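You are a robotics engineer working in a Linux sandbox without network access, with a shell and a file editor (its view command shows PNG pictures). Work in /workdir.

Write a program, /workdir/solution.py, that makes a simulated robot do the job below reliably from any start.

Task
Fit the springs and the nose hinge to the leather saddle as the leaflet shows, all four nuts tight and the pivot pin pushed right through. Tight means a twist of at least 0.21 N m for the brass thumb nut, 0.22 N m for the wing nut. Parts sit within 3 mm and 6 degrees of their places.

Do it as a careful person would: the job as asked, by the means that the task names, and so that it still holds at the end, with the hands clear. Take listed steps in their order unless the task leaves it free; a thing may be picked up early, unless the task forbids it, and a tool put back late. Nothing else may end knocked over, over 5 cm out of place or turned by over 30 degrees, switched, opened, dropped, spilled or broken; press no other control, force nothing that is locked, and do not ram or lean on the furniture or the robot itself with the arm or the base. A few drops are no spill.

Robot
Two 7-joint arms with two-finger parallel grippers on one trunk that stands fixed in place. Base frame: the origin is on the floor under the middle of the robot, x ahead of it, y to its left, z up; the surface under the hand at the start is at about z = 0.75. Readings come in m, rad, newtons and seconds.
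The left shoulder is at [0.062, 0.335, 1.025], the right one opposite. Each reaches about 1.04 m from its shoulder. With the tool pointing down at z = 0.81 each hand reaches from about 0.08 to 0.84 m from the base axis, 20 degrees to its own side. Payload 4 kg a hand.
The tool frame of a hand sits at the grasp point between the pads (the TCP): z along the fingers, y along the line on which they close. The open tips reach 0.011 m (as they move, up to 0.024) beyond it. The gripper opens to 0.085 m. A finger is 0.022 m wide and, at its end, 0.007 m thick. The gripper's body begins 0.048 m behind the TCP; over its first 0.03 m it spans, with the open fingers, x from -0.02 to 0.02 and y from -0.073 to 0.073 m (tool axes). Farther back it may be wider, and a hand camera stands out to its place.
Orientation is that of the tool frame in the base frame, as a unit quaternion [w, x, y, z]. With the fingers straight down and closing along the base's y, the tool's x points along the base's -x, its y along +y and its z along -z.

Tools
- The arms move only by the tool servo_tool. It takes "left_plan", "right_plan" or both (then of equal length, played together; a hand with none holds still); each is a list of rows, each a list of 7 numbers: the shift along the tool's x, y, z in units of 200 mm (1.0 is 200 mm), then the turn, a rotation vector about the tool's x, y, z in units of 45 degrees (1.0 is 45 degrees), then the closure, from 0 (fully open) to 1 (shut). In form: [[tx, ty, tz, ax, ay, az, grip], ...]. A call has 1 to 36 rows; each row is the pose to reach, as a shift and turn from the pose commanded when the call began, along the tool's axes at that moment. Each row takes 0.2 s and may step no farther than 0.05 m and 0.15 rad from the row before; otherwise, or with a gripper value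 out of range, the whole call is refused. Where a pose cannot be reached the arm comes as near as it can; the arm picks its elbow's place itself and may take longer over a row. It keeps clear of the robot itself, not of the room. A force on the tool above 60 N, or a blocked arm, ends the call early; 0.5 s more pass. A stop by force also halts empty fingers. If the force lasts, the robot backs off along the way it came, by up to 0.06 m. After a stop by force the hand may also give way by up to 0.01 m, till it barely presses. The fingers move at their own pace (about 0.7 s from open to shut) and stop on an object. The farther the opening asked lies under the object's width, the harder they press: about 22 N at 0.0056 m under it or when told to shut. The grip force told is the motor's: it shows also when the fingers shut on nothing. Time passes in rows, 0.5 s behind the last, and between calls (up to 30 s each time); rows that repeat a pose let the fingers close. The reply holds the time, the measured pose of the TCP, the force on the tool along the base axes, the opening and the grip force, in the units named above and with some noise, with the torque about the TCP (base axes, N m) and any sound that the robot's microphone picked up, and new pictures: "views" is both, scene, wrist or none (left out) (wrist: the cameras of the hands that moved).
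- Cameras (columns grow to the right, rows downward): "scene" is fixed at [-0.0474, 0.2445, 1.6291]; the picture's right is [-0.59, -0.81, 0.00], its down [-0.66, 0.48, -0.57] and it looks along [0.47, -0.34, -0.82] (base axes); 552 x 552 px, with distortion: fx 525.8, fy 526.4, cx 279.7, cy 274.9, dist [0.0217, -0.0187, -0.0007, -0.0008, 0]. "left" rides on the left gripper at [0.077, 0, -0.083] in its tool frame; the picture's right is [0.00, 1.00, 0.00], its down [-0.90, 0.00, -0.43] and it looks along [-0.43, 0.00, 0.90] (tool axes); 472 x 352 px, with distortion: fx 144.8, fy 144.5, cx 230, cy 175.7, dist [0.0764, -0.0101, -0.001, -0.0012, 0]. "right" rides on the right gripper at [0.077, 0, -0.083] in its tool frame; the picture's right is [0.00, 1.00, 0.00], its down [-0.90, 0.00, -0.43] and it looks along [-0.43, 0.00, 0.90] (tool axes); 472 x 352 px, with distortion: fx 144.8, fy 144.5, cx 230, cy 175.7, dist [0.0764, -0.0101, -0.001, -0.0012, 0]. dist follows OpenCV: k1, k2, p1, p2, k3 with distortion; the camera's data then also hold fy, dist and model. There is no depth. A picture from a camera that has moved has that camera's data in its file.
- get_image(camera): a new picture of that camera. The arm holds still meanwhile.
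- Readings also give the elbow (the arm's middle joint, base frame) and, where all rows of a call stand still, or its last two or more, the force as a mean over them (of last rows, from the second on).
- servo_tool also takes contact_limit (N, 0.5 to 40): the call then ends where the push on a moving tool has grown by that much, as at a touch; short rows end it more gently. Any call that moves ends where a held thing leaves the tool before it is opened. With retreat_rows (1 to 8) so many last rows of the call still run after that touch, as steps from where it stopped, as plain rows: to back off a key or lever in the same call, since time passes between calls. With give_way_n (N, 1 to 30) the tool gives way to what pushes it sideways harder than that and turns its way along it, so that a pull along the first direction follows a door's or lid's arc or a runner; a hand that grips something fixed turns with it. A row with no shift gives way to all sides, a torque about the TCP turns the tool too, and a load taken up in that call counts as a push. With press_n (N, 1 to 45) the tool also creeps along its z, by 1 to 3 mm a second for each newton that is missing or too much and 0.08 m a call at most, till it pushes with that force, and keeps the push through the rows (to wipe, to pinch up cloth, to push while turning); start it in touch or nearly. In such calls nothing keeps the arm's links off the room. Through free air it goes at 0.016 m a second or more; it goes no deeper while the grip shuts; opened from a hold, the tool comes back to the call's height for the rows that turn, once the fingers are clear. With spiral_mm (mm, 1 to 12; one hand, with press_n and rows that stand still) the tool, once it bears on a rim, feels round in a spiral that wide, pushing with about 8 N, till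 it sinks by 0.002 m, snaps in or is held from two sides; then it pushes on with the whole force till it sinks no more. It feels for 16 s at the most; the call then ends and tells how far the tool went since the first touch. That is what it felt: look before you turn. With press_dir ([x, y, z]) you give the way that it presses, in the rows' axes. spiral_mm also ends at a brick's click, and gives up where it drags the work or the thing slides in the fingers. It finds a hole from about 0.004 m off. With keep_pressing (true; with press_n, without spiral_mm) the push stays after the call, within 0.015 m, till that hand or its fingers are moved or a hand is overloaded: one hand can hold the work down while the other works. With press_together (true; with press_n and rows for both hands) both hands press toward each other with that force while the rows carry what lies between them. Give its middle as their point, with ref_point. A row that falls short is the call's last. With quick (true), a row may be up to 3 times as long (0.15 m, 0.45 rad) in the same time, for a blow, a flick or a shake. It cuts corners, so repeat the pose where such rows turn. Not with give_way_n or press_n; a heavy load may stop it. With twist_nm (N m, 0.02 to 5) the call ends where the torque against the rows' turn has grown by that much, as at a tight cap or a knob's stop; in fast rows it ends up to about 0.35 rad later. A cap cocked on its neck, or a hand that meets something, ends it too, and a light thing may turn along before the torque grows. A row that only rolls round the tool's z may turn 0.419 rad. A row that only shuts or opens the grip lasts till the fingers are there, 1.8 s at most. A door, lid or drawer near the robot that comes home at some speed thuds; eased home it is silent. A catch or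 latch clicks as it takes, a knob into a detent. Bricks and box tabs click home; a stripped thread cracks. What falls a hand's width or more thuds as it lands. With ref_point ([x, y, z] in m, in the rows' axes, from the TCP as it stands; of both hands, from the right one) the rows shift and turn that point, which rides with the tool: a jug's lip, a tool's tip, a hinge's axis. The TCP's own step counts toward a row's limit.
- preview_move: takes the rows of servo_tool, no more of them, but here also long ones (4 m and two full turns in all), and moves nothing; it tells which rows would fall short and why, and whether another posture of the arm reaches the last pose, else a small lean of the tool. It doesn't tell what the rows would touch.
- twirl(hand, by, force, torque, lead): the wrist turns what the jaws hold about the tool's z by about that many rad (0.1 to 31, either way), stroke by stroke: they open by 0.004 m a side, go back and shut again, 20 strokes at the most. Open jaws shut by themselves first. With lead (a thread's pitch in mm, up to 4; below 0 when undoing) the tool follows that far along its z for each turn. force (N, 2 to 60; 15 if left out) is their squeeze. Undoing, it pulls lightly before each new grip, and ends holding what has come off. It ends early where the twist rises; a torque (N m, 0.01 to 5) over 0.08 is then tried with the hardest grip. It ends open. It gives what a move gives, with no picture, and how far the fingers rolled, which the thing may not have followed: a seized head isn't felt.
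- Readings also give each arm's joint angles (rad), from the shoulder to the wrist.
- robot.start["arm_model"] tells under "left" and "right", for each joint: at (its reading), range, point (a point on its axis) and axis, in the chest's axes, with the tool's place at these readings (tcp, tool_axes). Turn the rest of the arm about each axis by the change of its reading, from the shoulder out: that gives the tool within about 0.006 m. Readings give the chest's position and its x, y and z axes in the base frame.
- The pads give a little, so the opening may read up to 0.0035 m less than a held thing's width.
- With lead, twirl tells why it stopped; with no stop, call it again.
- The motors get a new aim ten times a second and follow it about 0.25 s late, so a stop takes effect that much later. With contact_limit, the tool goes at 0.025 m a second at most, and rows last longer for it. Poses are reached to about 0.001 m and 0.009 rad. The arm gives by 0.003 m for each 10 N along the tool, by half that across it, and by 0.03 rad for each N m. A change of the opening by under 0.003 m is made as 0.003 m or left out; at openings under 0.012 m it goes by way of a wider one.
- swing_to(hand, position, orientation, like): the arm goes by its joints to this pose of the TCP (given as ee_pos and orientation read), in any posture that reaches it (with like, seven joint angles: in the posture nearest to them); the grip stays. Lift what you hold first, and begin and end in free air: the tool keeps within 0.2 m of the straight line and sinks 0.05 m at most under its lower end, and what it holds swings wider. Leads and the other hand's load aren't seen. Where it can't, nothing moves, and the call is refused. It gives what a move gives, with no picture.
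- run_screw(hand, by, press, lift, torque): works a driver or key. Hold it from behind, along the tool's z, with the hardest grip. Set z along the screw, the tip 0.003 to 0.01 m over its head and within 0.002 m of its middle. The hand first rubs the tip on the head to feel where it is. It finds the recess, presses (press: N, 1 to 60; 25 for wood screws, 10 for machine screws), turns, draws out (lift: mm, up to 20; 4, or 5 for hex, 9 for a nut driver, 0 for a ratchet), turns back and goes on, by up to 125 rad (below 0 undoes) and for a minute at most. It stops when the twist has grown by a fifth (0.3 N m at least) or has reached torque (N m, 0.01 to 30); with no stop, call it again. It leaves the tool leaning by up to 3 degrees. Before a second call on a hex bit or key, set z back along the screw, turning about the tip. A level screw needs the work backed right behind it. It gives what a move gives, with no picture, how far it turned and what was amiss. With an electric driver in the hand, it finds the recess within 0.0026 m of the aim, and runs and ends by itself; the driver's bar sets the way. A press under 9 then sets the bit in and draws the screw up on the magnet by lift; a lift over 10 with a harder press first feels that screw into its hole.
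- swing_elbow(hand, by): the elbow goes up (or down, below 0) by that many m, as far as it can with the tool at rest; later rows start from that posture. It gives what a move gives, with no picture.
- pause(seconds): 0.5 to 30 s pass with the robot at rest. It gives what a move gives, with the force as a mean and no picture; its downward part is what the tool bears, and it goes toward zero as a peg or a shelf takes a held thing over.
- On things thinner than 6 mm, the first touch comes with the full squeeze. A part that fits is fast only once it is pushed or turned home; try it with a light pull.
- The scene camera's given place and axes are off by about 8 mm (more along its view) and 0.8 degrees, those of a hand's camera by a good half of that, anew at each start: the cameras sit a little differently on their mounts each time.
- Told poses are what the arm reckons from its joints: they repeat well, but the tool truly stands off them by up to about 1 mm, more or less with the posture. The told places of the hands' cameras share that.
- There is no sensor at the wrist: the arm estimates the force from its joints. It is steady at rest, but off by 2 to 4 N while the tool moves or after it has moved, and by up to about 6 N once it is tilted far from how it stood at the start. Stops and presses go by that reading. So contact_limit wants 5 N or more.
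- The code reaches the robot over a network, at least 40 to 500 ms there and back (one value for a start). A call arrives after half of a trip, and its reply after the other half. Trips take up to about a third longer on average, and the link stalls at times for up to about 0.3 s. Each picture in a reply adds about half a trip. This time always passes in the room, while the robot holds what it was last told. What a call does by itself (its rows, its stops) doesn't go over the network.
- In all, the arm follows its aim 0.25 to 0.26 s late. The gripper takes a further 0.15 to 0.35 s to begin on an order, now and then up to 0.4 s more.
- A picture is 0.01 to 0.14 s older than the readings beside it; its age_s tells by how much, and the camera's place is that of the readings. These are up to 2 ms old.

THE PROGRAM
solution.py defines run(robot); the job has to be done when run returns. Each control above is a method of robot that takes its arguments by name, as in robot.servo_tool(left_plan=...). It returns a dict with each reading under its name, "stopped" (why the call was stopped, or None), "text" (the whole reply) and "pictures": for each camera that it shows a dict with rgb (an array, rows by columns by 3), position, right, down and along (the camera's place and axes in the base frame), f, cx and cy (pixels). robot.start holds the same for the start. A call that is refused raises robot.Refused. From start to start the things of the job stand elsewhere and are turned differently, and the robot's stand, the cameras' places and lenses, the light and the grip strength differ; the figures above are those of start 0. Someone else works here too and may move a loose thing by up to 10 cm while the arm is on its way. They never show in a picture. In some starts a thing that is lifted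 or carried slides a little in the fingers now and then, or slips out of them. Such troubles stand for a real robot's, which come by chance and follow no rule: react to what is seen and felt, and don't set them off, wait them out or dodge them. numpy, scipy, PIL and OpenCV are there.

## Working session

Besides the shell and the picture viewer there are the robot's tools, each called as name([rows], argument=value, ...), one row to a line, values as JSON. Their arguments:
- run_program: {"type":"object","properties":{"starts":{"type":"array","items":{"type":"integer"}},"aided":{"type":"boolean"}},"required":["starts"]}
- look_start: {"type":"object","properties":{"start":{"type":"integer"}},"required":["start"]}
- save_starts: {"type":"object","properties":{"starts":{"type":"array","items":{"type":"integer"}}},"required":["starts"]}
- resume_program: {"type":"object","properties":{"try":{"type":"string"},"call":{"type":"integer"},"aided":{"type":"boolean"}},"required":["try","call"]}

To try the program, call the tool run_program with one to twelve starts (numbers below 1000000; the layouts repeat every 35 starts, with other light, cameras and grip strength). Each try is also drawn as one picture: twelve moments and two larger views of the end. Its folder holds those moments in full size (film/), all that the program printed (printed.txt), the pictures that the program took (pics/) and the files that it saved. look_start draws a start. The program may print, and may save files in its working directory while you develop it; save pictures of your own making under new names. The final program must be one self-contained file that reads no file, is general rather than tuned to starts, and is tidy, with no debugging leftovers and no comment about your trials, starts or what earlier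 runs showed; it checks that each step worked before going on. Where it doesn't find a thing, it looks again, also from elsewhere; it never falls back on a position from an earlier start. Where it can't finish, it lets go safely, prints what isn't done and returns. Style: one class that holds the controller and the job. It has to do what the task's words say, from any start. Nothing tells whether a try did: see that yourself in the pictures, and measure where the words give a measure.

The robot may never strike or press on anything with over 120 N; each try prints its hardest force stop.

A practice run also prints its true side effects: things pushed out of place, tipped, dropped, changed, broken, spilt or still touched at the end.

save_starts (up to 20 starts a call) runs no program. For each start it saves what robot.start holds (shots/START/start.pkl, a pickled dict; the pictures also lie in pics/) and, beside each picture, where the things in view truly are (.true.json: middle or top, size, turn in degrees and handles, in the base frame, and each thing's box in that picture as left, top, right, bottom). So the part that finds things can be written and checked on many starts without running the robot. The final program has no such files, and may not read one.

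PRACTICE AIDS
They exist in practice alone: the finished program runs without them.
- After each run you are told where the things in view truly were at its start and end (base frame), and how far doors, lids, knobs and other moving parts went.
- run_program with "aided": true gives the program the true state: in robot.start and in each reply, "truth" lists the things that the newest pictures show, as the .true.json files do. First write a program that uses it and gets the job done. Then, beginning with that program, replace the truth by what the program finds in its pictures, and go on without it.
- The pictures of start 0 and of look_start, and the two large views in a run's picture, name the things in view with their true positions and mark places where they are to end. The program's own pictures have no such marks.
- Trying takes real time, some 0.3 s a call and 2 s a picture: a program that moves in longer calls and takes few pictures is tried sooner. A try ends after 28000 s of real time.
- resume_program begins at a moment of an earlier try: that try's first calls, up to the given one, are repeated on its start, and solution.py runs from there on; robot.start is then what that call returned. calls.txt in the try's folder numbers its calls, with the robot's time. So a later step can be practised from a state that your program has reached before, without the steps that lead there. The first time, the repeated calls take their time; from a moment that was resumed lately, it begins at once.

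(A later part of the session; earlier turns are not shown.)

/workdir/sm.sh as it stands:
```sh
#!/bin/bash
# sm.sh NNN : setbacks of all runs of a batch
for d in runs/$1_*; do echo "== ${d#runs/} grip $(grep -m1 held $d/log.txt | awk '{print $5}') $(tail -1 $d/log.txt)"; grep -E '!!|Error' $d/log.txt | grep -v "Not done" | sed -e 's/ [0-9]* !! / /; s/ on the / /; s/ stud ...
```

```bash
cd /workdir; ./sm.sh 046
```

```text
== 046_start112 grip 33.0 1311 3143 END real 2536
1311 Giving up: pivot pin through the clevis could not be fitted.
== 046_start16 grip 43.0 973 1970 END real 2834
973 All parts are fitted and all four nuts are tight.
== 046_start17 grip 22.1 895 1956 END real 2735
895 All parts are fitted and all four nuts are tight.
== 046_start18 grip 34.8 1231 2543 END real 2252
307 wing nut rear nose: wing nut seems to have moved.
317 wing nut rear nose: wing nut is no longer where it was.
467 pivot block in the clevis: pivot block slipped out of the fingers.
498 pivot block in the clevis: pivot block slipped out of the fingers.
553 pivot block in the clevis: pivot block slipped out of the fingers.
732 pivot pin through the clevis: pivot pin is no longer where it was.
742 pivot pin through the clevis: pivot pin is nowhere near its last place.
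1016 pivot pin through the clevis: pivot pin is no longer where it was.
1026 pivot pin through the clevis: pivot pin is nowhere near its last place.
1123 pivot pin through the clevis: pivot pin is no longer where it was.
1133 pivot pin through the clevis: pivot pin is nowhere near its last place.
1229 pivot pin through the clevis: pivot pin is no longer where it was.
1230 Giving up: pivot pin through the clevis could not be fitted.
== 046_start19 grip 43.7 972 2493 END real 3235
177 nose hinge noses: fingers did not close properly on the nose hinge.
237 wing nut front nose: wing nut slipped out of the fingers.
288 wing nut front nose: wing nut is no longer where it was.
972 All parts are fitted and all four nuts are tight.
== 046_start20 grip 24.5 947 2102 END real 2856
291 wing nut rear nose: fingers met something beside the wing nut.
748 thumb nut right long: thumb nut slipped out of the fingers.
947 All parts are fitted and all four nuts are tight.
== 046_start21 grip 20.8 997 2430 END real 3164
306 wing nut rear nose: fingers did not close properly on the wing nut.
317 wing nut rear nose: wing nut is no longer where it was.
540 pivot pin through the clevis: pivot pin slipped out of the fingers.
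900 thumb nut left long: thumb nut slipped out of the fingers.
997 All parts are fitted and all four nuts are tight.
== 046_start24 grip 44.4 964 2028 END real 2577
242 wing nut front nose: wing nut is no longer where it was.
265 wing nut front nose: wing nut seems to have moved.
275 wing nut front nose: wing nut is no longer where it was.
964 All parts are fitted and all four nuts are tight.
== 046_start25 grip 41.7 1000 2174 END real 3199
898 thumb nut left long: thumb nut slipped out of the fingers.
1000 All parts are fitted and all four nuts are tight.
== 046_start26 grip 36.9 941 2209 END real 2838
185 nose hinge noses: nose hinge slipped out of the fingers.
549 spring cup right long: spring cup seems to have moved.
941 All parts are fitted and all four nuts are tight.
== 046_start27 grip 32.8 975 2152 END real 3040
142 spacer front nose: spacer seems to have moved.
152 spacer front nose: spacer is no longer where it was.
975 All parts are fitted and all four nuts are tight.
== 046_start28 grip 40.4 829 1742 END real 1580
175 nose hinge noses: nose hinge slipped out of the fingers.
237 wing nut front nose: fingers did not close properly on the wing nut.
248 wing nut front nose: wing nut is no longer where it was.
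375 wing nut rear nose: wing nut is no longer where it was.
404 wing nut rear nose: fingers did not close properly on the wing nut.
415 wing nut rear nose: wing nut is no longer where it was.
434 912  SHOVE wing nut
455 967  SHOVE wing nut
477 1014  SHOVE wing nut
495 1052  SHOVE wing nut
533 wing nut rear nose: fingers met something beside the wing nut.
556 wing nut rear nose: fingers met something beside the wing nut.
579 wing nut rear nose: fingers met something beside the wing nut.
602 wing nut rear nose: fingers met something beside the wing nut.
615 1299  SHOVE wing nut
658 wing nut rear nose: fingers met something beside the wing nut.
681 wing nut rear nose: fingers met something beside the wing nut.
697 wing nut rear nose: wing nut is no longer where it was.
736 wing nut rear nose: fingers met something beside the wing nut.
758 wing nut rear nose: fingers met something beside the wing nut.
781 wing nut rear nose: fingers met something beside the wing nut.
805 wing nut rear nose: fingers met something beside the wing nut.
827 wing nut rear nose: fingers met something beside the wing nut.
828 Giving up: wing nut rear nose could not be fitted.
```

```bash
cd /workdir; wc src/*.py; cat src/f_job.py
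```

```text
   213   1210   8778 src/a_geom.py
   147   1244   9526 src/b_parts.py
   166   1030   7726 src/c_arm.py
   509   3469  27242 src/d_vision.py
   279   2063  15543 src/e_plan.py
   672   4020  35593 src/f_job.py
  1986  13036 104408 total


# ---------------------------------------------------------------- the job

SURVEY = [(-90, 20, -130), (-50, -10, -40), (-70, 50, 60), (-170, 210, 90), (30, 230, 90), (30, 430, 90), (-170, 430, 90)]
CLOSE_UPS = [(-80, 60), (-80, -60), (0, 0)]
PECKS = [0 * X] + [apply(turn(Z, degrees), ring * MM * X) for ring in (1, 2, 3) for degrees in range(0, 360, 60 // ring)]
ATTEMPTS = 20


class SaddleFitter:
    """Drives both arms through the leaflet. A step that goes wrong raises RuntimeError and is then tried anew."""

    def __init__(self, robot):
        self.robot, self.readings = robot, robot.start
        self.setbacks = (RuntimeError, robot.Refused)
        self.seats, self.things, self.decoys, self.outline = leaflet_steps(), [], [], None
        self.arms = [Record(**vars(arm_figures(robot.start, side)), opening=FULL_OPENING, load=None, parked=False,
                            slipping=False, mount=np.eye(4), grey=np.ones(3), saddle=None) for side in SIDES]
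        for arm in self.arms:
            arm.aim = self.measured(arm)

    # ------------------------------------------------------------ single moves

    def reading(self, arm, name):
        return np.array(self.readings[f'{arm.side}_{name}'])

    def joints(self, arm):
        return np.degrees(self.reading(arm, 'joint angles')) * arm.signs

    def measured(self, arm):
        pose = shift(self.reading(arm, 'ee_pos'))
        pose[:3, :3] = Rotation.from_quat(np.roll(self.reading(arm, 'orientation'), -1)).as_matrix()
        return pose

    def take_in(self, arm, reply, aim):
        """Notes a reply and the pose that the hand now holds; returns whether the call ran to its end."""
        self.readings, arm.parked = reply, False
        give = 8 + 0.5 * np.linalg.norm(self.reading(arm, 'contact_force'))
        astray = np.abs(step_between(aim, self.measured(arm))).max() > give
        arm.aim = self.measured(arm) if reply['stopped'] or astray else aim
        arm.slipping = 'left the tool' in (reply['stopped'] or '')
        if arm.slipping:
            self.readings = self.robot.pause(seconds=1)
        if arm.load and self.reading(arm, 'grip_width') < 2 * MM:
            part, arm.load = arm.load.part, None
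            part.pose, part.lost = shift(*arm.aim[:2, 3], TABLE), True
            raise RuntimeError(f'the {part.kind.name} slipped out of the fingers')
        if astray and not reply['stopped']:
            raise RuntimeError(f'the {arm.side} hand did not get where it was sent')
        return not reply['stopped']

    def play(self, arm, steps, openings, **limits):
        rows = [[*(step / [200, 200, 200, 45, 45, 45]).tolist(), float(np.clip(1 - opening / FULL_OPENING, 0, 1))]
                for step, opening in zip(np.array(steps), openings)]
        reply = self.robot.servo_tool(**{f'{arm.side}_plan': rows}, **limits)
        begin, arm.opening = arm.aim, openings[-1]
        arrived = self.take_in(arm, reply, begin @ nudge(steps[-1]))
        if "on the row's line" in (reply['stopped'] or ''):
            way = steps[-1][:3]
            arm.aim = begin @ nudge(steps[-1] * (step_between(begin, arm.aim)[:3] @ way) / max(way @ way, 1e-6))
        return arrived

    def glide(self, arm, step, stride=45, sweep=8, **limits):
        """Makes a step in even rows of at most stride mm and sweep degrees; returns whether nothing stopped it."""
        begin, step = arm.aim, np.array(step, float)
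        count = int(np.ceil(max(np.linalg.norm(step[:3]) / stride, np.linalg.norm(step[3:]) / sweep, 1)))
        for done in range(0, count, 36):
            steps = [np.r_[step_between(arm.aim, begin @ nudge(step * i / count))[:3], step[3:] * (i - done) / count]
                     for i in range(done + 1, min(done + 36, count) + 1)]
            if not self.play(arm, steps, [arm.opening] * len(steps), **limits):
                return False
        return True

    def move(self, arm, pose, stride=20):
        while np.abs(step := step_between(arm.aim, pose)).max() > 0.05 and not self.glide(arm, step, stride):
            if not arm.slipping:
                raise RuntimeError(f'the {arm.side} hand was stopped on its way')

    def push(self, arm, pose, stride=1, stops=30):
        """Feels the way to a pose in a straight line, going on after stops that give way; returns how far short it stays."""
        way, short = unit(pose[:3, 3] - arm.aim[:3, 3]), np.inf
        for _ in range(stops):
            arrived = self.glide(arm, step_between(arm.aim, pose), stride, contact_limit=5)
            before, short = short, (pose[:3, 3] - self.measured(arm)[:3, 3]) @ way
            if arrived or before - short < 0.3 * MM:
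                break
        return short

    def peck(self, arm, above, below):
        """A push from one pose to another. Repeated stops let the hand creep aside, so its aim is first drawn to its reading."""
        self.move(arm, above, 5)
        arm.aim = arm.aim @ nudge(step_between(arm.aim, self.measured(arm)) / 2)
        return self.push(arm, below)

    def set_opening(self, arm, opening):
        if opening != arm.opening:
            self.play(arm, np.zeros((1, 6)), [opening])
        return self.reading(arm, 'grip_width')

    def roll(self, arm, pose, sense, sweep=23, **limits):
        """Turns the hand about its own axis, in one sense, to the bearing and the height of a pose."""
        change = inverse(arm.aim) @ pose
        degrees = (sense * heading(change[:, 0]) + 55) % 360 - 55
        return degrees < 1 or self.glide(arm, [0, 0, change[2, 3] / MM, 0, 0, sense * degrees], sweep=sweep, **limits)

    def turn_joints(self, arm, joints, pose, splits=3):
        """Goes evenly by the joints, in stages where the curve is too wide for one call; returns whether it got there."""
        try:
            reply = self.robot.swing_to(hand=arm.side, position=pose[:3, 3].tolist(), like=np.radians(joints * arm.signs).tolist(),
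                                        orientation=np.roll(Rotation.from_matrix(pose[:3, :3]).as_quat(), 1).tolist())
        except self.robot.Refused:
            halfway = (self.joints(arm) + joints) / 2
            return (splits > 0 and self.turn_joints(arm, halfway, tool_at(arm, halfway), splits - 1)
                    and self.turn_joints(arm, joints, pose, splits - 1))
        if self.take_in(arm, reply, pose):
            return True
        if arm.slipping:
            return self.turn_joints(arm, joints, pose, splits)
        raise RuntimeError(f'the {arm.side} arm was stopped on its way')

    # ------------------------------------------------------------ getting about

    def scene(self, arm, *but):
        """Everything on the table, where this arm knows it to be."""
        but = [id(thing) for thing in (*but, arm.load and arm.load.part)]
        fitted = [(SADDLE, np.eye(4))] + [(seat.kind, seat.pose) for seat in self.seats if seat.filled]
        return ([thing for thing in self.things if id(thing) not in but and not thing.lost]
                + [Record(kind=part_kind, pose=arm.saddle @ pose, loose=False) for part_kind, pose in fitted])

    def is_clear(self, arm, path, points, margin):
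        return all(room_round(pose, self.reading(arm, 'grip_width'), points, arm.load) > margin for pose in path)

    def travel(self, arm, pose, roll_room=0):
        """Takes the hand to a pose; where there is no direct way, the hand is held plumb in between."""
        if self.swing(arm, pose, roll_room):
            return
        for each in (arm.aim, pose):
            between = reachable(arm, raised(plumb(each), TABLE + 0.25 - each[2, 3]))
            if between is not None:
                self.swing(arm, between)
        if not self.swing(arm, pose, roll_room):
            raise RuntimeError(f'the {arm.side} arm finds no free way')

    def swing(self, arm, pose, roll_room=0):
        """Takes the hand to a pose on the lowest way that clears everything; returns whether there was one."""
        points, step = cloud_of(self.scene(arm)), step_between(arm.aim, pose)
        if (np.linalg.norm(step[:3]) < 200 and np.linalg.norm(step[3:]) < 25 and not roll_room
                and self.is_clear(arm, line(arm.aim, pose, 8), points, 0.02)):
            self.move(arm, pose)
            return True
        for level in np.arange(min(arm.aim[2, 3], pose[2, 3]), TABLE + 0.45, 0.025):
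            begin, end = at_level(arm, arm.aim, level), at_level(arm, pose, level, roll_room)
            goal = posture(arm, end, roll_room)
            if goal is None or not self.is_clear(arm, [begin, *line(begin, end, 16)], points, 0.03):
                continue
            self.move(arm, begin, 30)
            if not self.is_clear(arm, [tool_at(arm, each) for each in np.linspace(self.joints(arm), goal, 30)], points, 0.024):
                continue
            if not self.turn_joints(arm, goal, end):
                return False
            self.move(arm, pose, 12)
            return True
        return False

    def park(self, arm):
        if not arm.parked:
            self.travel(arm, tool_pose([0.33, 0.58 * SIDES[arm.side], TABLE + 0.27], 90 * SIDES[arm.side]))
            arm.parked = True

    def make_room_for(self, arm):
        for other in self.arms:
            if other is not arm:
                self.park(other)

    # ------------------------------------------------------------ looking

    def look(self, arm):
        picture = self.robot.get_image(camera=arm.side)['pictures'][arm.side]
        arm.view = hand_view(picture, arm, self.measured(arm), self.reading(arm, 'grip_width'))
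        return arm.view

    def look_from(self, arm, poses):
        """Pictures from the given tool poses, or from as near above them as there is room."""
        self.make_room_for(arm)
        points, views = cloud_of(self.scene(arm)), []
        for pose in poses:
            options = (reachable(arm, raised(pose, lift)) for lift in np.arange(0, 0.25, 0.02))
            pose = next((each for each in options
                         if each is not None and room_round(each, FULL_OPENING, points) > 0.032), None)
            if pose is not None:
                self.travel(arm, pose)
                self.play(arm, np.zeros((1, 6)), [FULL_OPENING])
                views.append(self.look(arm))
        if not views:
            raise RuntimeError(f'the {arm.side} hand finds no place to look from')
        return views

    def look_at(self, arm, point, height=0.1, spin=0):
        yaw = heading(point - arm.shoulder) + spin
        return self.look_from(arm, [tool_pose(point + height * Z, yaw) @ shift(x * MM, y * MM, 0) for x, y in CLOSE_UPS])

    def look_over(self, arm, stations, spin=0):
        side = SIDES[arm.side]
        return self.look_from(arm, [arm.saddle @ tool_pose([x * MM, y * MM * side, 0.225], (yaw + spin) * side) @ shift(-0.077 * X)
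                                    for x, y, yaw in stations])

    def learn_camera(self, arm):
        """Finds how the hand's camera sits and where the saddle is; returns the pictures taken for that."""
        for spin in (0, 30, -30):
            views = self.look_over(arm, SURVEY[:3], spin)
            outcome = calibrate(views, arm.saddle) or calibrate(views, rough_saddle(views))
            if outcome:
                arm.mount, arm.saddle = outcome
                arm.grey = colour_cast(views, arm.saddle)
                return [hand_view(view.picture, arm, view.tool, view.opening) for view in views]
        raise RuntimeError('the saddle is not to be seen')

    def survey(self):
        """Finds the saddle and all that lies round it."""
        views = [hand_view(self.robot.start['pictures'][arm.side], arm, arm.aim, FULL_OPENING) for arm in self.arms]
        saddle, views = rough_saddle(views), []
        for arm in self.arms:
            arm.saddle = saddle
        for arm in self.arms:
            views += self.learn_camera(arm) + self.look_over(arm, SURVEY[3:])
        self.take_stock(views)
        for spin in (30, -30):
            if sum(thing.kind in (LEAFLET, BOARD) for thing in self.things) < 3:
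                self.survey_again(spin)
        self.outline = cv2.convexHull(np.float32(cloud_of(self.scene(self.arms[0]))[1:, :2]))[:, 0]

    def take_stock(self, views):
        """Keeps the loose things that are still in their places, and seeks the others on the table and on the saddle."""
        wanted = [LEAFLET, BOARD, BOARD] + [seat.kind for seat in self.seats if not seat.filled]
        earlier, self.things = self.things, [thing for thing in self.things if thing.kind is PEG]
        for thing in earlier:
            near = best_views(views, middle_of(thing)) or views
            if thing.kind in wanted and not thing.lost and fit(thing.kind, thing.pose, near, [2] * 6).score > 0.25:
                wanted.remove(thing.kind)
                self.things.append(thing)
        known, (x, y) = self.scene(self.arms[0]), self.arms[0].saddle[:2, 3]
        found = search_all(views, (x - 0.35, x + 0.3, y - 0.6, y + 0.6), wanted, known + self.decoys, on_saddle=bool(earlier))
        self.decoys = self.decoys if found else []
        self.things += [thing_at(each.kind, each.pose) for each in found]
        boards = [thing for thing in self.things if thing.kind is BOARD]
        if boards:
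            self.things.append(thing_at(RAILS, find_rails(views, boards).pose))

    def survey_again(self, spin):
        views = []
        for arm in self.arms:
            views += self.look_over(arm, SURVEY[:1], spin)
            self.track_saddle(arm, views[-1])
            views += self.look_over(arm, SURVEY[1:], spin)
        self.take_stock(views)

    def track_saddle(self, arm, view):
        """Brings the saddle's pose up to date; a hand that sees too little of it looks again from higher up."""
        before, saddle = arm.saddle, refine_saddle(view, arm.saddle)
        if saddle is None:
            self.move(arm, at_level(arm, arm.aim, TABLE + 0.27))
            view = self.look(arm)
            saddle = refine_saddle(view, rough_saddle([view]))
        if saddle is None:
            raise RuntimeError('the saddle is not to be seen')
        for each in self.arms:
            each.saddle = saddle @ np.linalg.inv(before) @ each.saddle

    def locate(self, arm, part, spin):
        """Measures a part and its neighbours from close by; a part that is gone is first sought round its last place."""
        if part.lost:
            views = self.look_at(arm, np.r_[middle_of(part)[:2], TABLE], 0.2, spin)
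            found = search_all(views, around(middle_of(part), 0.17), [part.kind], self.scene(arm, part))
            if not found or found[0].score < 0.25:
                self.things = [thing for thing in self.things if thing is not part]
                raise RuntimeError(f'the {part.kind.name} is nowhere near its last place')
< truncated lines 285-377 >
...out(plan)
        self.shove(arm, part)

    def shove(self, arm, part):
        cost, pose, sweep = plan_shove(arm, part, self.scene(arm, part))
        if cost == np.inf:
            raise RuntimeError(f'there is no way to take the {part.kind.name}')
        self.make_room_for(arm)
        self.travel(arm, raised(pose, 0.05))
        self.set_opening(arm, 0)
        if self.push(arm, pose, 2) > 0.5 * MM:
            self.move(arm, raised(arm.aim, MM))
        self.push(arm, shift(sweep) @ arm.aim)
        self.move(arm, shift(0.03 * Z - 0.2 * sweep) @ arm.aim, 5)
        part.pose = shift(SHOVE * unit(sweep)) @ part.pose

    def carry_out(self, plan):
        self.make_room_for(plan.arm)
        self.take(plan)
        if plan.seat:
            self.fit_part(plan.arm)
        else:
            self.put_down(plan.arm, plan.goal)

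    def take(self, plan):
        arm, part, hold = plan.arm, plan.part, plan.hold
        out = way_out(plan.pick)
        self.travel(arm, shift(0.065 * out) @ plan.pick)
        self.set_opening(arm, hold.width + plan.spare)
        self.move(arm, shift(0.035 * out) @ plan.pick, 10)
        if not part.steady and has_moved(part, self.look(arm)):
            part.doubted = True
            raise RuntimeError(f'the {part.kind.name} seems to have moved')
        part.failed_picks.append(plan.pick)
        if self.push(arm, plan.pick, 2, stops=3) > 2 * MM:
            raise RuntimeError(f'the fingers met something beside the {part.kind.name}')
        if not hold.sure and abs(part.pose[2, 1]) > 0.12 and lowest(hand_at(hold.width).pads, plan.pick) < foot_of(part) + 4 * MM:
            self.push(arm, raised(plan.pick, -6 * MM), 0.5)
            self.move(arm, raised(arm.aim, tip_reach(hold.width) - tip_reach(arm.opening) + 0.5 * MM))
        if not hold.least - 4 * MM < self.set_opening(arm, 0) < hold.width + 3 * MM:
            self.set_opening(arm, hold.width + plan.spare)
            raise RuntimeError(f'the fingers did not close properly on the {part.kind.name}')
        plan.ideal, plan.grasp = plan.grasp, plan.grasp @ nudge(step_between(plan.pick, self.measured(arm)) * [1, 0, 1, 0, 0, 0])
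        arm.load, part.failed_picks = plan, []
        if part.kind is WASHER and part.pose[2, 2] > 0.99 and hover_gap(part, self.scene(arm)) > 4 * MM:
            self.things.append(thing_at(PEG, shift(*middle_of(part)[:2], TABLE)))
        self.move(arm, shift(0.035 * out) @ plan.pick, 7)

    def let_go(self, arm):
        load, arm.load = arm.load, None
        self.set_opening(arm, load.hold.width + 8 * MM)
        self.move(arm, shift(0.03 * way_out(arm.aim)) @ arm.aim, 10)

    def check_load(self, arm, view):
        """Notes where a part has slid in the fingers."""
        load = arm.load
        if load.hold.sure:
            pose = view.tool @ inverse(load.grasp)
            seen = part_in_hand(load.part.kind, pose, view)
            if seen is not None:
                load.grasp = inverse(seen) @ view.tool

    def put_down(self, arm, goal):
        load = arm.load
        self.travel(arm, raised(goal @ load.grasp, 0.03))
        self.check_load(arm, self.look(arm))
        self.move(arm, raised(goal @ load.grasp, 0.02), 10)
        short = self.push(arm, raised(goal @ load.grasp, -8 * MM))
        load.part.pose = raised(goal, short - 8 * MM)
        self.let_go(arm)

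    def lay_aside(self, arm):
        """Puts a held part down on a free spot, or else back where it was taken."""
        load, others = arm.load, self.scene(arm)
        load.seat, origin = None, load.pick @ inverse(load.ideal)
        spots = free_spots(load.part.kind, others, self.outline, [arm], arm.aim[:3, 3])
        goals = [goal for attitude in (load.goal, origin) for goal in resting_goals(load.part.kind, attitude, spots)]
        _, goal, _ = best_goal(load, with_turning(goals, arm.aim, load.grasp), surroundings(others, None))
        self.put_down(arm, origin if goal is None else goal)

    def insert(self, arm, seat, goal):
        """Feels a held part into its seat, trying to all sides where it is blocked.

        A part that is well in and goes no farther has most likely slid in the fingers; a picture has to tell.
        """
        load = arm.load
        beyond, leeway = (4 * MM, 3 * MM) if seat.kind is PIN else (0, 2 * MM) if load.fall else (2 * MM, 1.8 * MM)
        height, times_in = seat.length + HOVER - 3 * MM, 0
        for offset in PECKS:
            above, below = (goal @ shift(offset + each * Z) @ load.grasp for each in (height + 3 * MM, load.fall - beyond))
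            short = self.peck(arm, above, below) - beyond
            height = load.fall + short
            times_in += height < min(seat.length - 8 * MM, load.fall + 10 * MM)
            if short < leeway or times_in == 7:
                return
            self.move(arm, shift(3 * MM * goal[:3, 2]) @ arm.aim, 5)
        self.move(arm, goal @ shift((height + 3 * MM) * Z) @ load.grasp, 5)
        self.move(arm, goal @ shift((seat.length + HOVER) * Z) @ load.grasp, 5)
        raise RuntimeError(f'the {seat.name} does not go in')

    def fit_part(self, arm):
        load = arm.load
        seat, place = load.seat, inverse(arm.saddle) @ load.goal
        hover = place @ shift((seat.length + HOVER) * Z)
        for _ in range(3):
            self.travel(arm, arm.saddle @ hover @ load.grasp, ROLL_ROOM if seat.twist else 0)
            view = self.look(arm)
            self.check_load(arm, view)
            self.track_saddle(arm, view)
            if np.abs(step_between(arm.aim, arm.saddle @ hover @ load.grasp)).max() < 12:
                break
        else:
            raise RuntimeError('the saddle or the part does not stay in its place')
        if self.reading(arm, 'grip_width') < load.hold.width - 4 * MM:
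            raise RuntimeError(f'the {seat.kind.name} has turned in the fingers')
        if np.linalg.norm(step_between(load.ideal, load.grasp)[:3]) > 12:
            raise RuntimeError(f'the {seat.kind.name} has slid to the fingertips')
        goal, seat.arm, seat.part, seat.grasp = arm.saddle @ place, arm, load.part, load.ideal
        if seat.twist:
            pose = self.start_nut(arm, seat, goal) @ seat.grasp
            self.note_filled(seat)
            return self.tighten(arm, seat, pose)
        self.insert(arm, seat, goal)
        if seat.kind is HINGE:
            self.wedge_hinge(arm, goal)
        load.part.pose = goal
        self.let_go(arm)
        if self.is_seated(arm, seat, [self.look(arm)]):
            self.note_filled(seat)

    def note_filled(self, seat):
        self.things = [thing for thing in self.things if thing is not seat.part]
        seat.filled, seat.done, self.decoys = True, not seat.twist, []

    def wedge_hinge(self, arm, goal):
        """The hinge is nose-heavy; drawn toward the nose, its holes catch on the studs and it stays level."""
        self.move(arm, raised(arm.aim, MM))
        self.move(arm, shift(-1.8 * MM * goal[:3, 0]) @ arm.aim)
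        self.move(arm, raised(arm.aim, -MM))

    # ------------------------------------------------------------ nuts

    def start_nut(self, arm, seat, goal):
        """Feels a held nut onto its stud, gives it a first turn and lets go; returns the pose it then has."""
        load, top = arm.load, -np.inf
        beside = 3.5 * MM * load.grasp[:3, 1]
        for offset in [beside, *PECKS]:
            above, below = (goal @ shift(offset + (seat.length + each * MM) * Z) @ load.grasp for each in (4, -7))
            height = self.peck(arm, above, below)
            top = max(top, height)
            if MM < height < top - 1.2 * MM:
                break
            self.move(arm, above, 5)
        else:
            raise RuntimeError(f'the {seat.name} does not find the thread')
        nut = raised(arm.aim @ inverse(load.grasp), -0.7 * MM)
        poses = [screwed(nut, degrees) for degrees in np.linspace(0, FIRST_TURN, 32)]
        steps = [step_between(arm.aim, pose @ load.grasp) for pose in poses[:16]]
        self.play(arm, steps, [0] * 16)
        steps = [step_between(arm.aim, pose @ load.grasp) for pose in poses[16:]]
        self.play(arm, steps, [0] * 16)
        arm.load, seat.to_go = None, seat.length - 2 * MM - PITCH * FIRST_TURN / 360
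        self.set_opening(arm, STROKES[seat.kind.name][1])
        return shift(0.7 * MM * Z + seat.kind.middle[2] * (Z - goal[:3, 2])) @ poses[-1]

    def tighten(self, arm, seat, pose):
        """Runs a started nut down, stroke by stroke, from the tool pose at which its last turn ended."""
        stroke, opening = STROKES[seat.kind.name]
        while not seat.done and seat.to_go > (-1 if seat.kind is THUMB_NUT else -5) * MM:
            self.move(arm, rolled_like(pose, arm.aim))
            self.roll(arm, pose @ turn(Z, -stroke), -1)
            try:
                if abs(self.set_opening(arm, 0) - seat.kind.grips[0].width) > 5 * MM:
                    raise RuntimeError(f'the fingers lost the {seat.name}')
                pose = raised(pose, -np.clip(seat.to_go, 0, PITCH * stroke / 360))
                seat.to_go -= PITCH * stroke / 360
                seat.done = self.turn_nut(arm, seat, pose)
            finally:
                self.set_opening(arm, opening)
        if seat.kind is THUMB_NUT:
            seat.done = self.pinch_tight(arm, seat, pose)
        if not seat.done:
            raise RuntimeError(f'the {seat.name} does not get tight')
        self.move(arm, raised(arm.aim, 0.035), 10)

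    def turn_nut(self, arm, seat, pose):
        """One stroke; returns whether it ended with the nut tight."""
        for _ in range(4):
            if self.roll(arm, pose, 1, 23 if seat.to_go > MM else 6, twist_nm=0.35):
                return False
            if seat.to_go < 2 * MM and (seat.kind is THUMB_NUT or self.wrench(arm)):
                return seat.kind is WING_NUT
        raise RuntimeError(f'the {seat.name} binds on its way down')

    def regain_nut(self, seat):
        """Finds a started nut on its stud again, and goes on with it."""
        arm, views = seat.arm, self.look_at_seat(seat)
        goal = arm.saddle @ seat.pose
        seen = max((fit(seat.kind, goal @ turn(Z, spin) @ shift(share * seat.length * Z), views, (1, 1, 3, 1, 1, 10))
                    for spin in range(0, 180, 20) for share in (0, 0.4, 0.8)), key=score_of)
        if seen.score < 0.15:
            seat.filled, seat.part.pose, seat.part.lost = False, goal, True
            self.things.append(seat.part)
            raise RuntimeError(f'the {seat.name} has come off')
        change = inverse(goal) @ seen.pose
        seat.to_go = max(change[2, 3], 0)
        nut = leant_to(arm, goal @ shift(seat.to_go * Z) @ turn(Z, heading(change[:, 0])))
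        poses = [nut @ turn(Z, spin) @ seat.grasp for spin in range(0, 360, seat.kind.period or 15)]
        stroke, opening = STROKES[seat.kind.name]
        pose = next((pose for pose in poses if posture(arm, pose, stroke) is not None), poses[0])
        self.travel(arm, raised(pose, 0.035), stroke)
        self.set_opening(arm, opening)
        if self.push(arm, pose, 2) > 2 * MM:
            raise RuntimeError(f'the fingers met something beside the {seat.name}')
        self.roll(arm, pose @ turn(Z, stroke), 1)
        self.tighten(arm, seat, pose @ turn(Z, stroke))

    def wrench(self, arm):
        """Turns on in small steps; returns whether the twist at rest rose well over what is asked."""
        for _ in range(16):
            self.play(arm, np.tile([0, 0, 0, 0, 0, 3.0], (3, 1)), [0] * 3)
            if self.reading(arm, 'moment')[2] > 0.55:
                return True
        return False

    def pinch_tight(self, arm, seat, pose):
        """Turns a seated round nut as hard as the pads can; returns whether that is more than is asked."""
        for torque in (1.45 * seat.twist, 1.2 * seat.twist, 1.05 * seat.twist):
            self.move(arm, rolled_like(pose, arm.aim))
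            self.readings = self.robot.twirl(hand=arm.side, by=3, force=60, torque=torque, lead=PITCH / MM)
            arm.aim, arm.opening = self.measured(arm), self.reading(arm, 'grip_width')
            if 'rose to the torque' in self.readings['text']:
                return True
        return False

    # ------------------------------------------------------------ the whole

    def withdraw(self):
        """Frees and lifts both hands after a setback."""
        for arm in self.arms:
            try:
                if abs(self.joints(arm)[6]) > arm.limits[6] - 3:
                    self.glide(arm, [0, 0, 0, 0, 0, -15 * np.sign(self.joints(arm)[6])])
                if arm.aim[2, 3] < TABLE + 0.2:
                    self.move(arm, shift(0.03 * way_out(arm.aim)) @ arm.aim, 10)
                if arm.load:
                    self.lay_aside(arm)
            except self.setbacks as setback:
                print(f'While withdrawing: {setback}.')

    def advance(self, seat, attempt):
        """One step toward having a seat done."""
        spin = (0, 0, 30, -30)[attempt % 4]
        for arm in self.arms:
            if arm.load:
                self.lay_aside(arm)
        if seat.filled:
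            return self.regain_nut(seat)
        if seat.part and not seat.twist and self.is_seated(seat.arm, seat, self.look_at_seat(seat, spin)):
            return self.note_filled(seat)
        if seat.kind is BLOCK and (seat.part or not seat.arm):
            seat.part = None
            self.measure_clevis(spin)
        seat.part = None
        parts = [thing for thing in self.things if thing.kind is seat.kind]
        if not parts:
            return self.survey_again(spin)
        place = (self.arms[0].saddle @ seat.pose)[:3, 3]
        part = min(parts, key=lambda part: (part.tries // 5, not part.tries, np.linalg.norm(middle_of(part) - place)))
        part.tries += 1
        plan = self.prepare(part, seat, spin)
        if plan:
            self.carry_out(plan)
        else:
            self.free_up(part, seat, spin)

    def fill(self, seat):
        for attempt in range(ATTEMPTS):
            try:
                self.advance(seat, attempt)
            except self.setbacks as setback:
                print(f'{seat.name}: {setback}.')
                self.withdraw()
            if seat.done:
                return
        raise RuntimeError(f'the {seat.name} could not be fitted')

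    def work(self):
        try:
            self.survey()
            for seat in self.seats:
                self.fill(seat)
            for arm in self.arms:
                self.park(arm)
        except self.setbacks as setback:
            print(f'Giving up: {setback}.')
            self.withdraw()
        missing = [seat.name for seat in self.seats if not seat.done]
        print('Not done: ' + ', '.join(missing) + '.' if missing else 'All parts are fitted and all four nuts are tight.')


def run(robot):
    SaddleFitter(robot).work()
```

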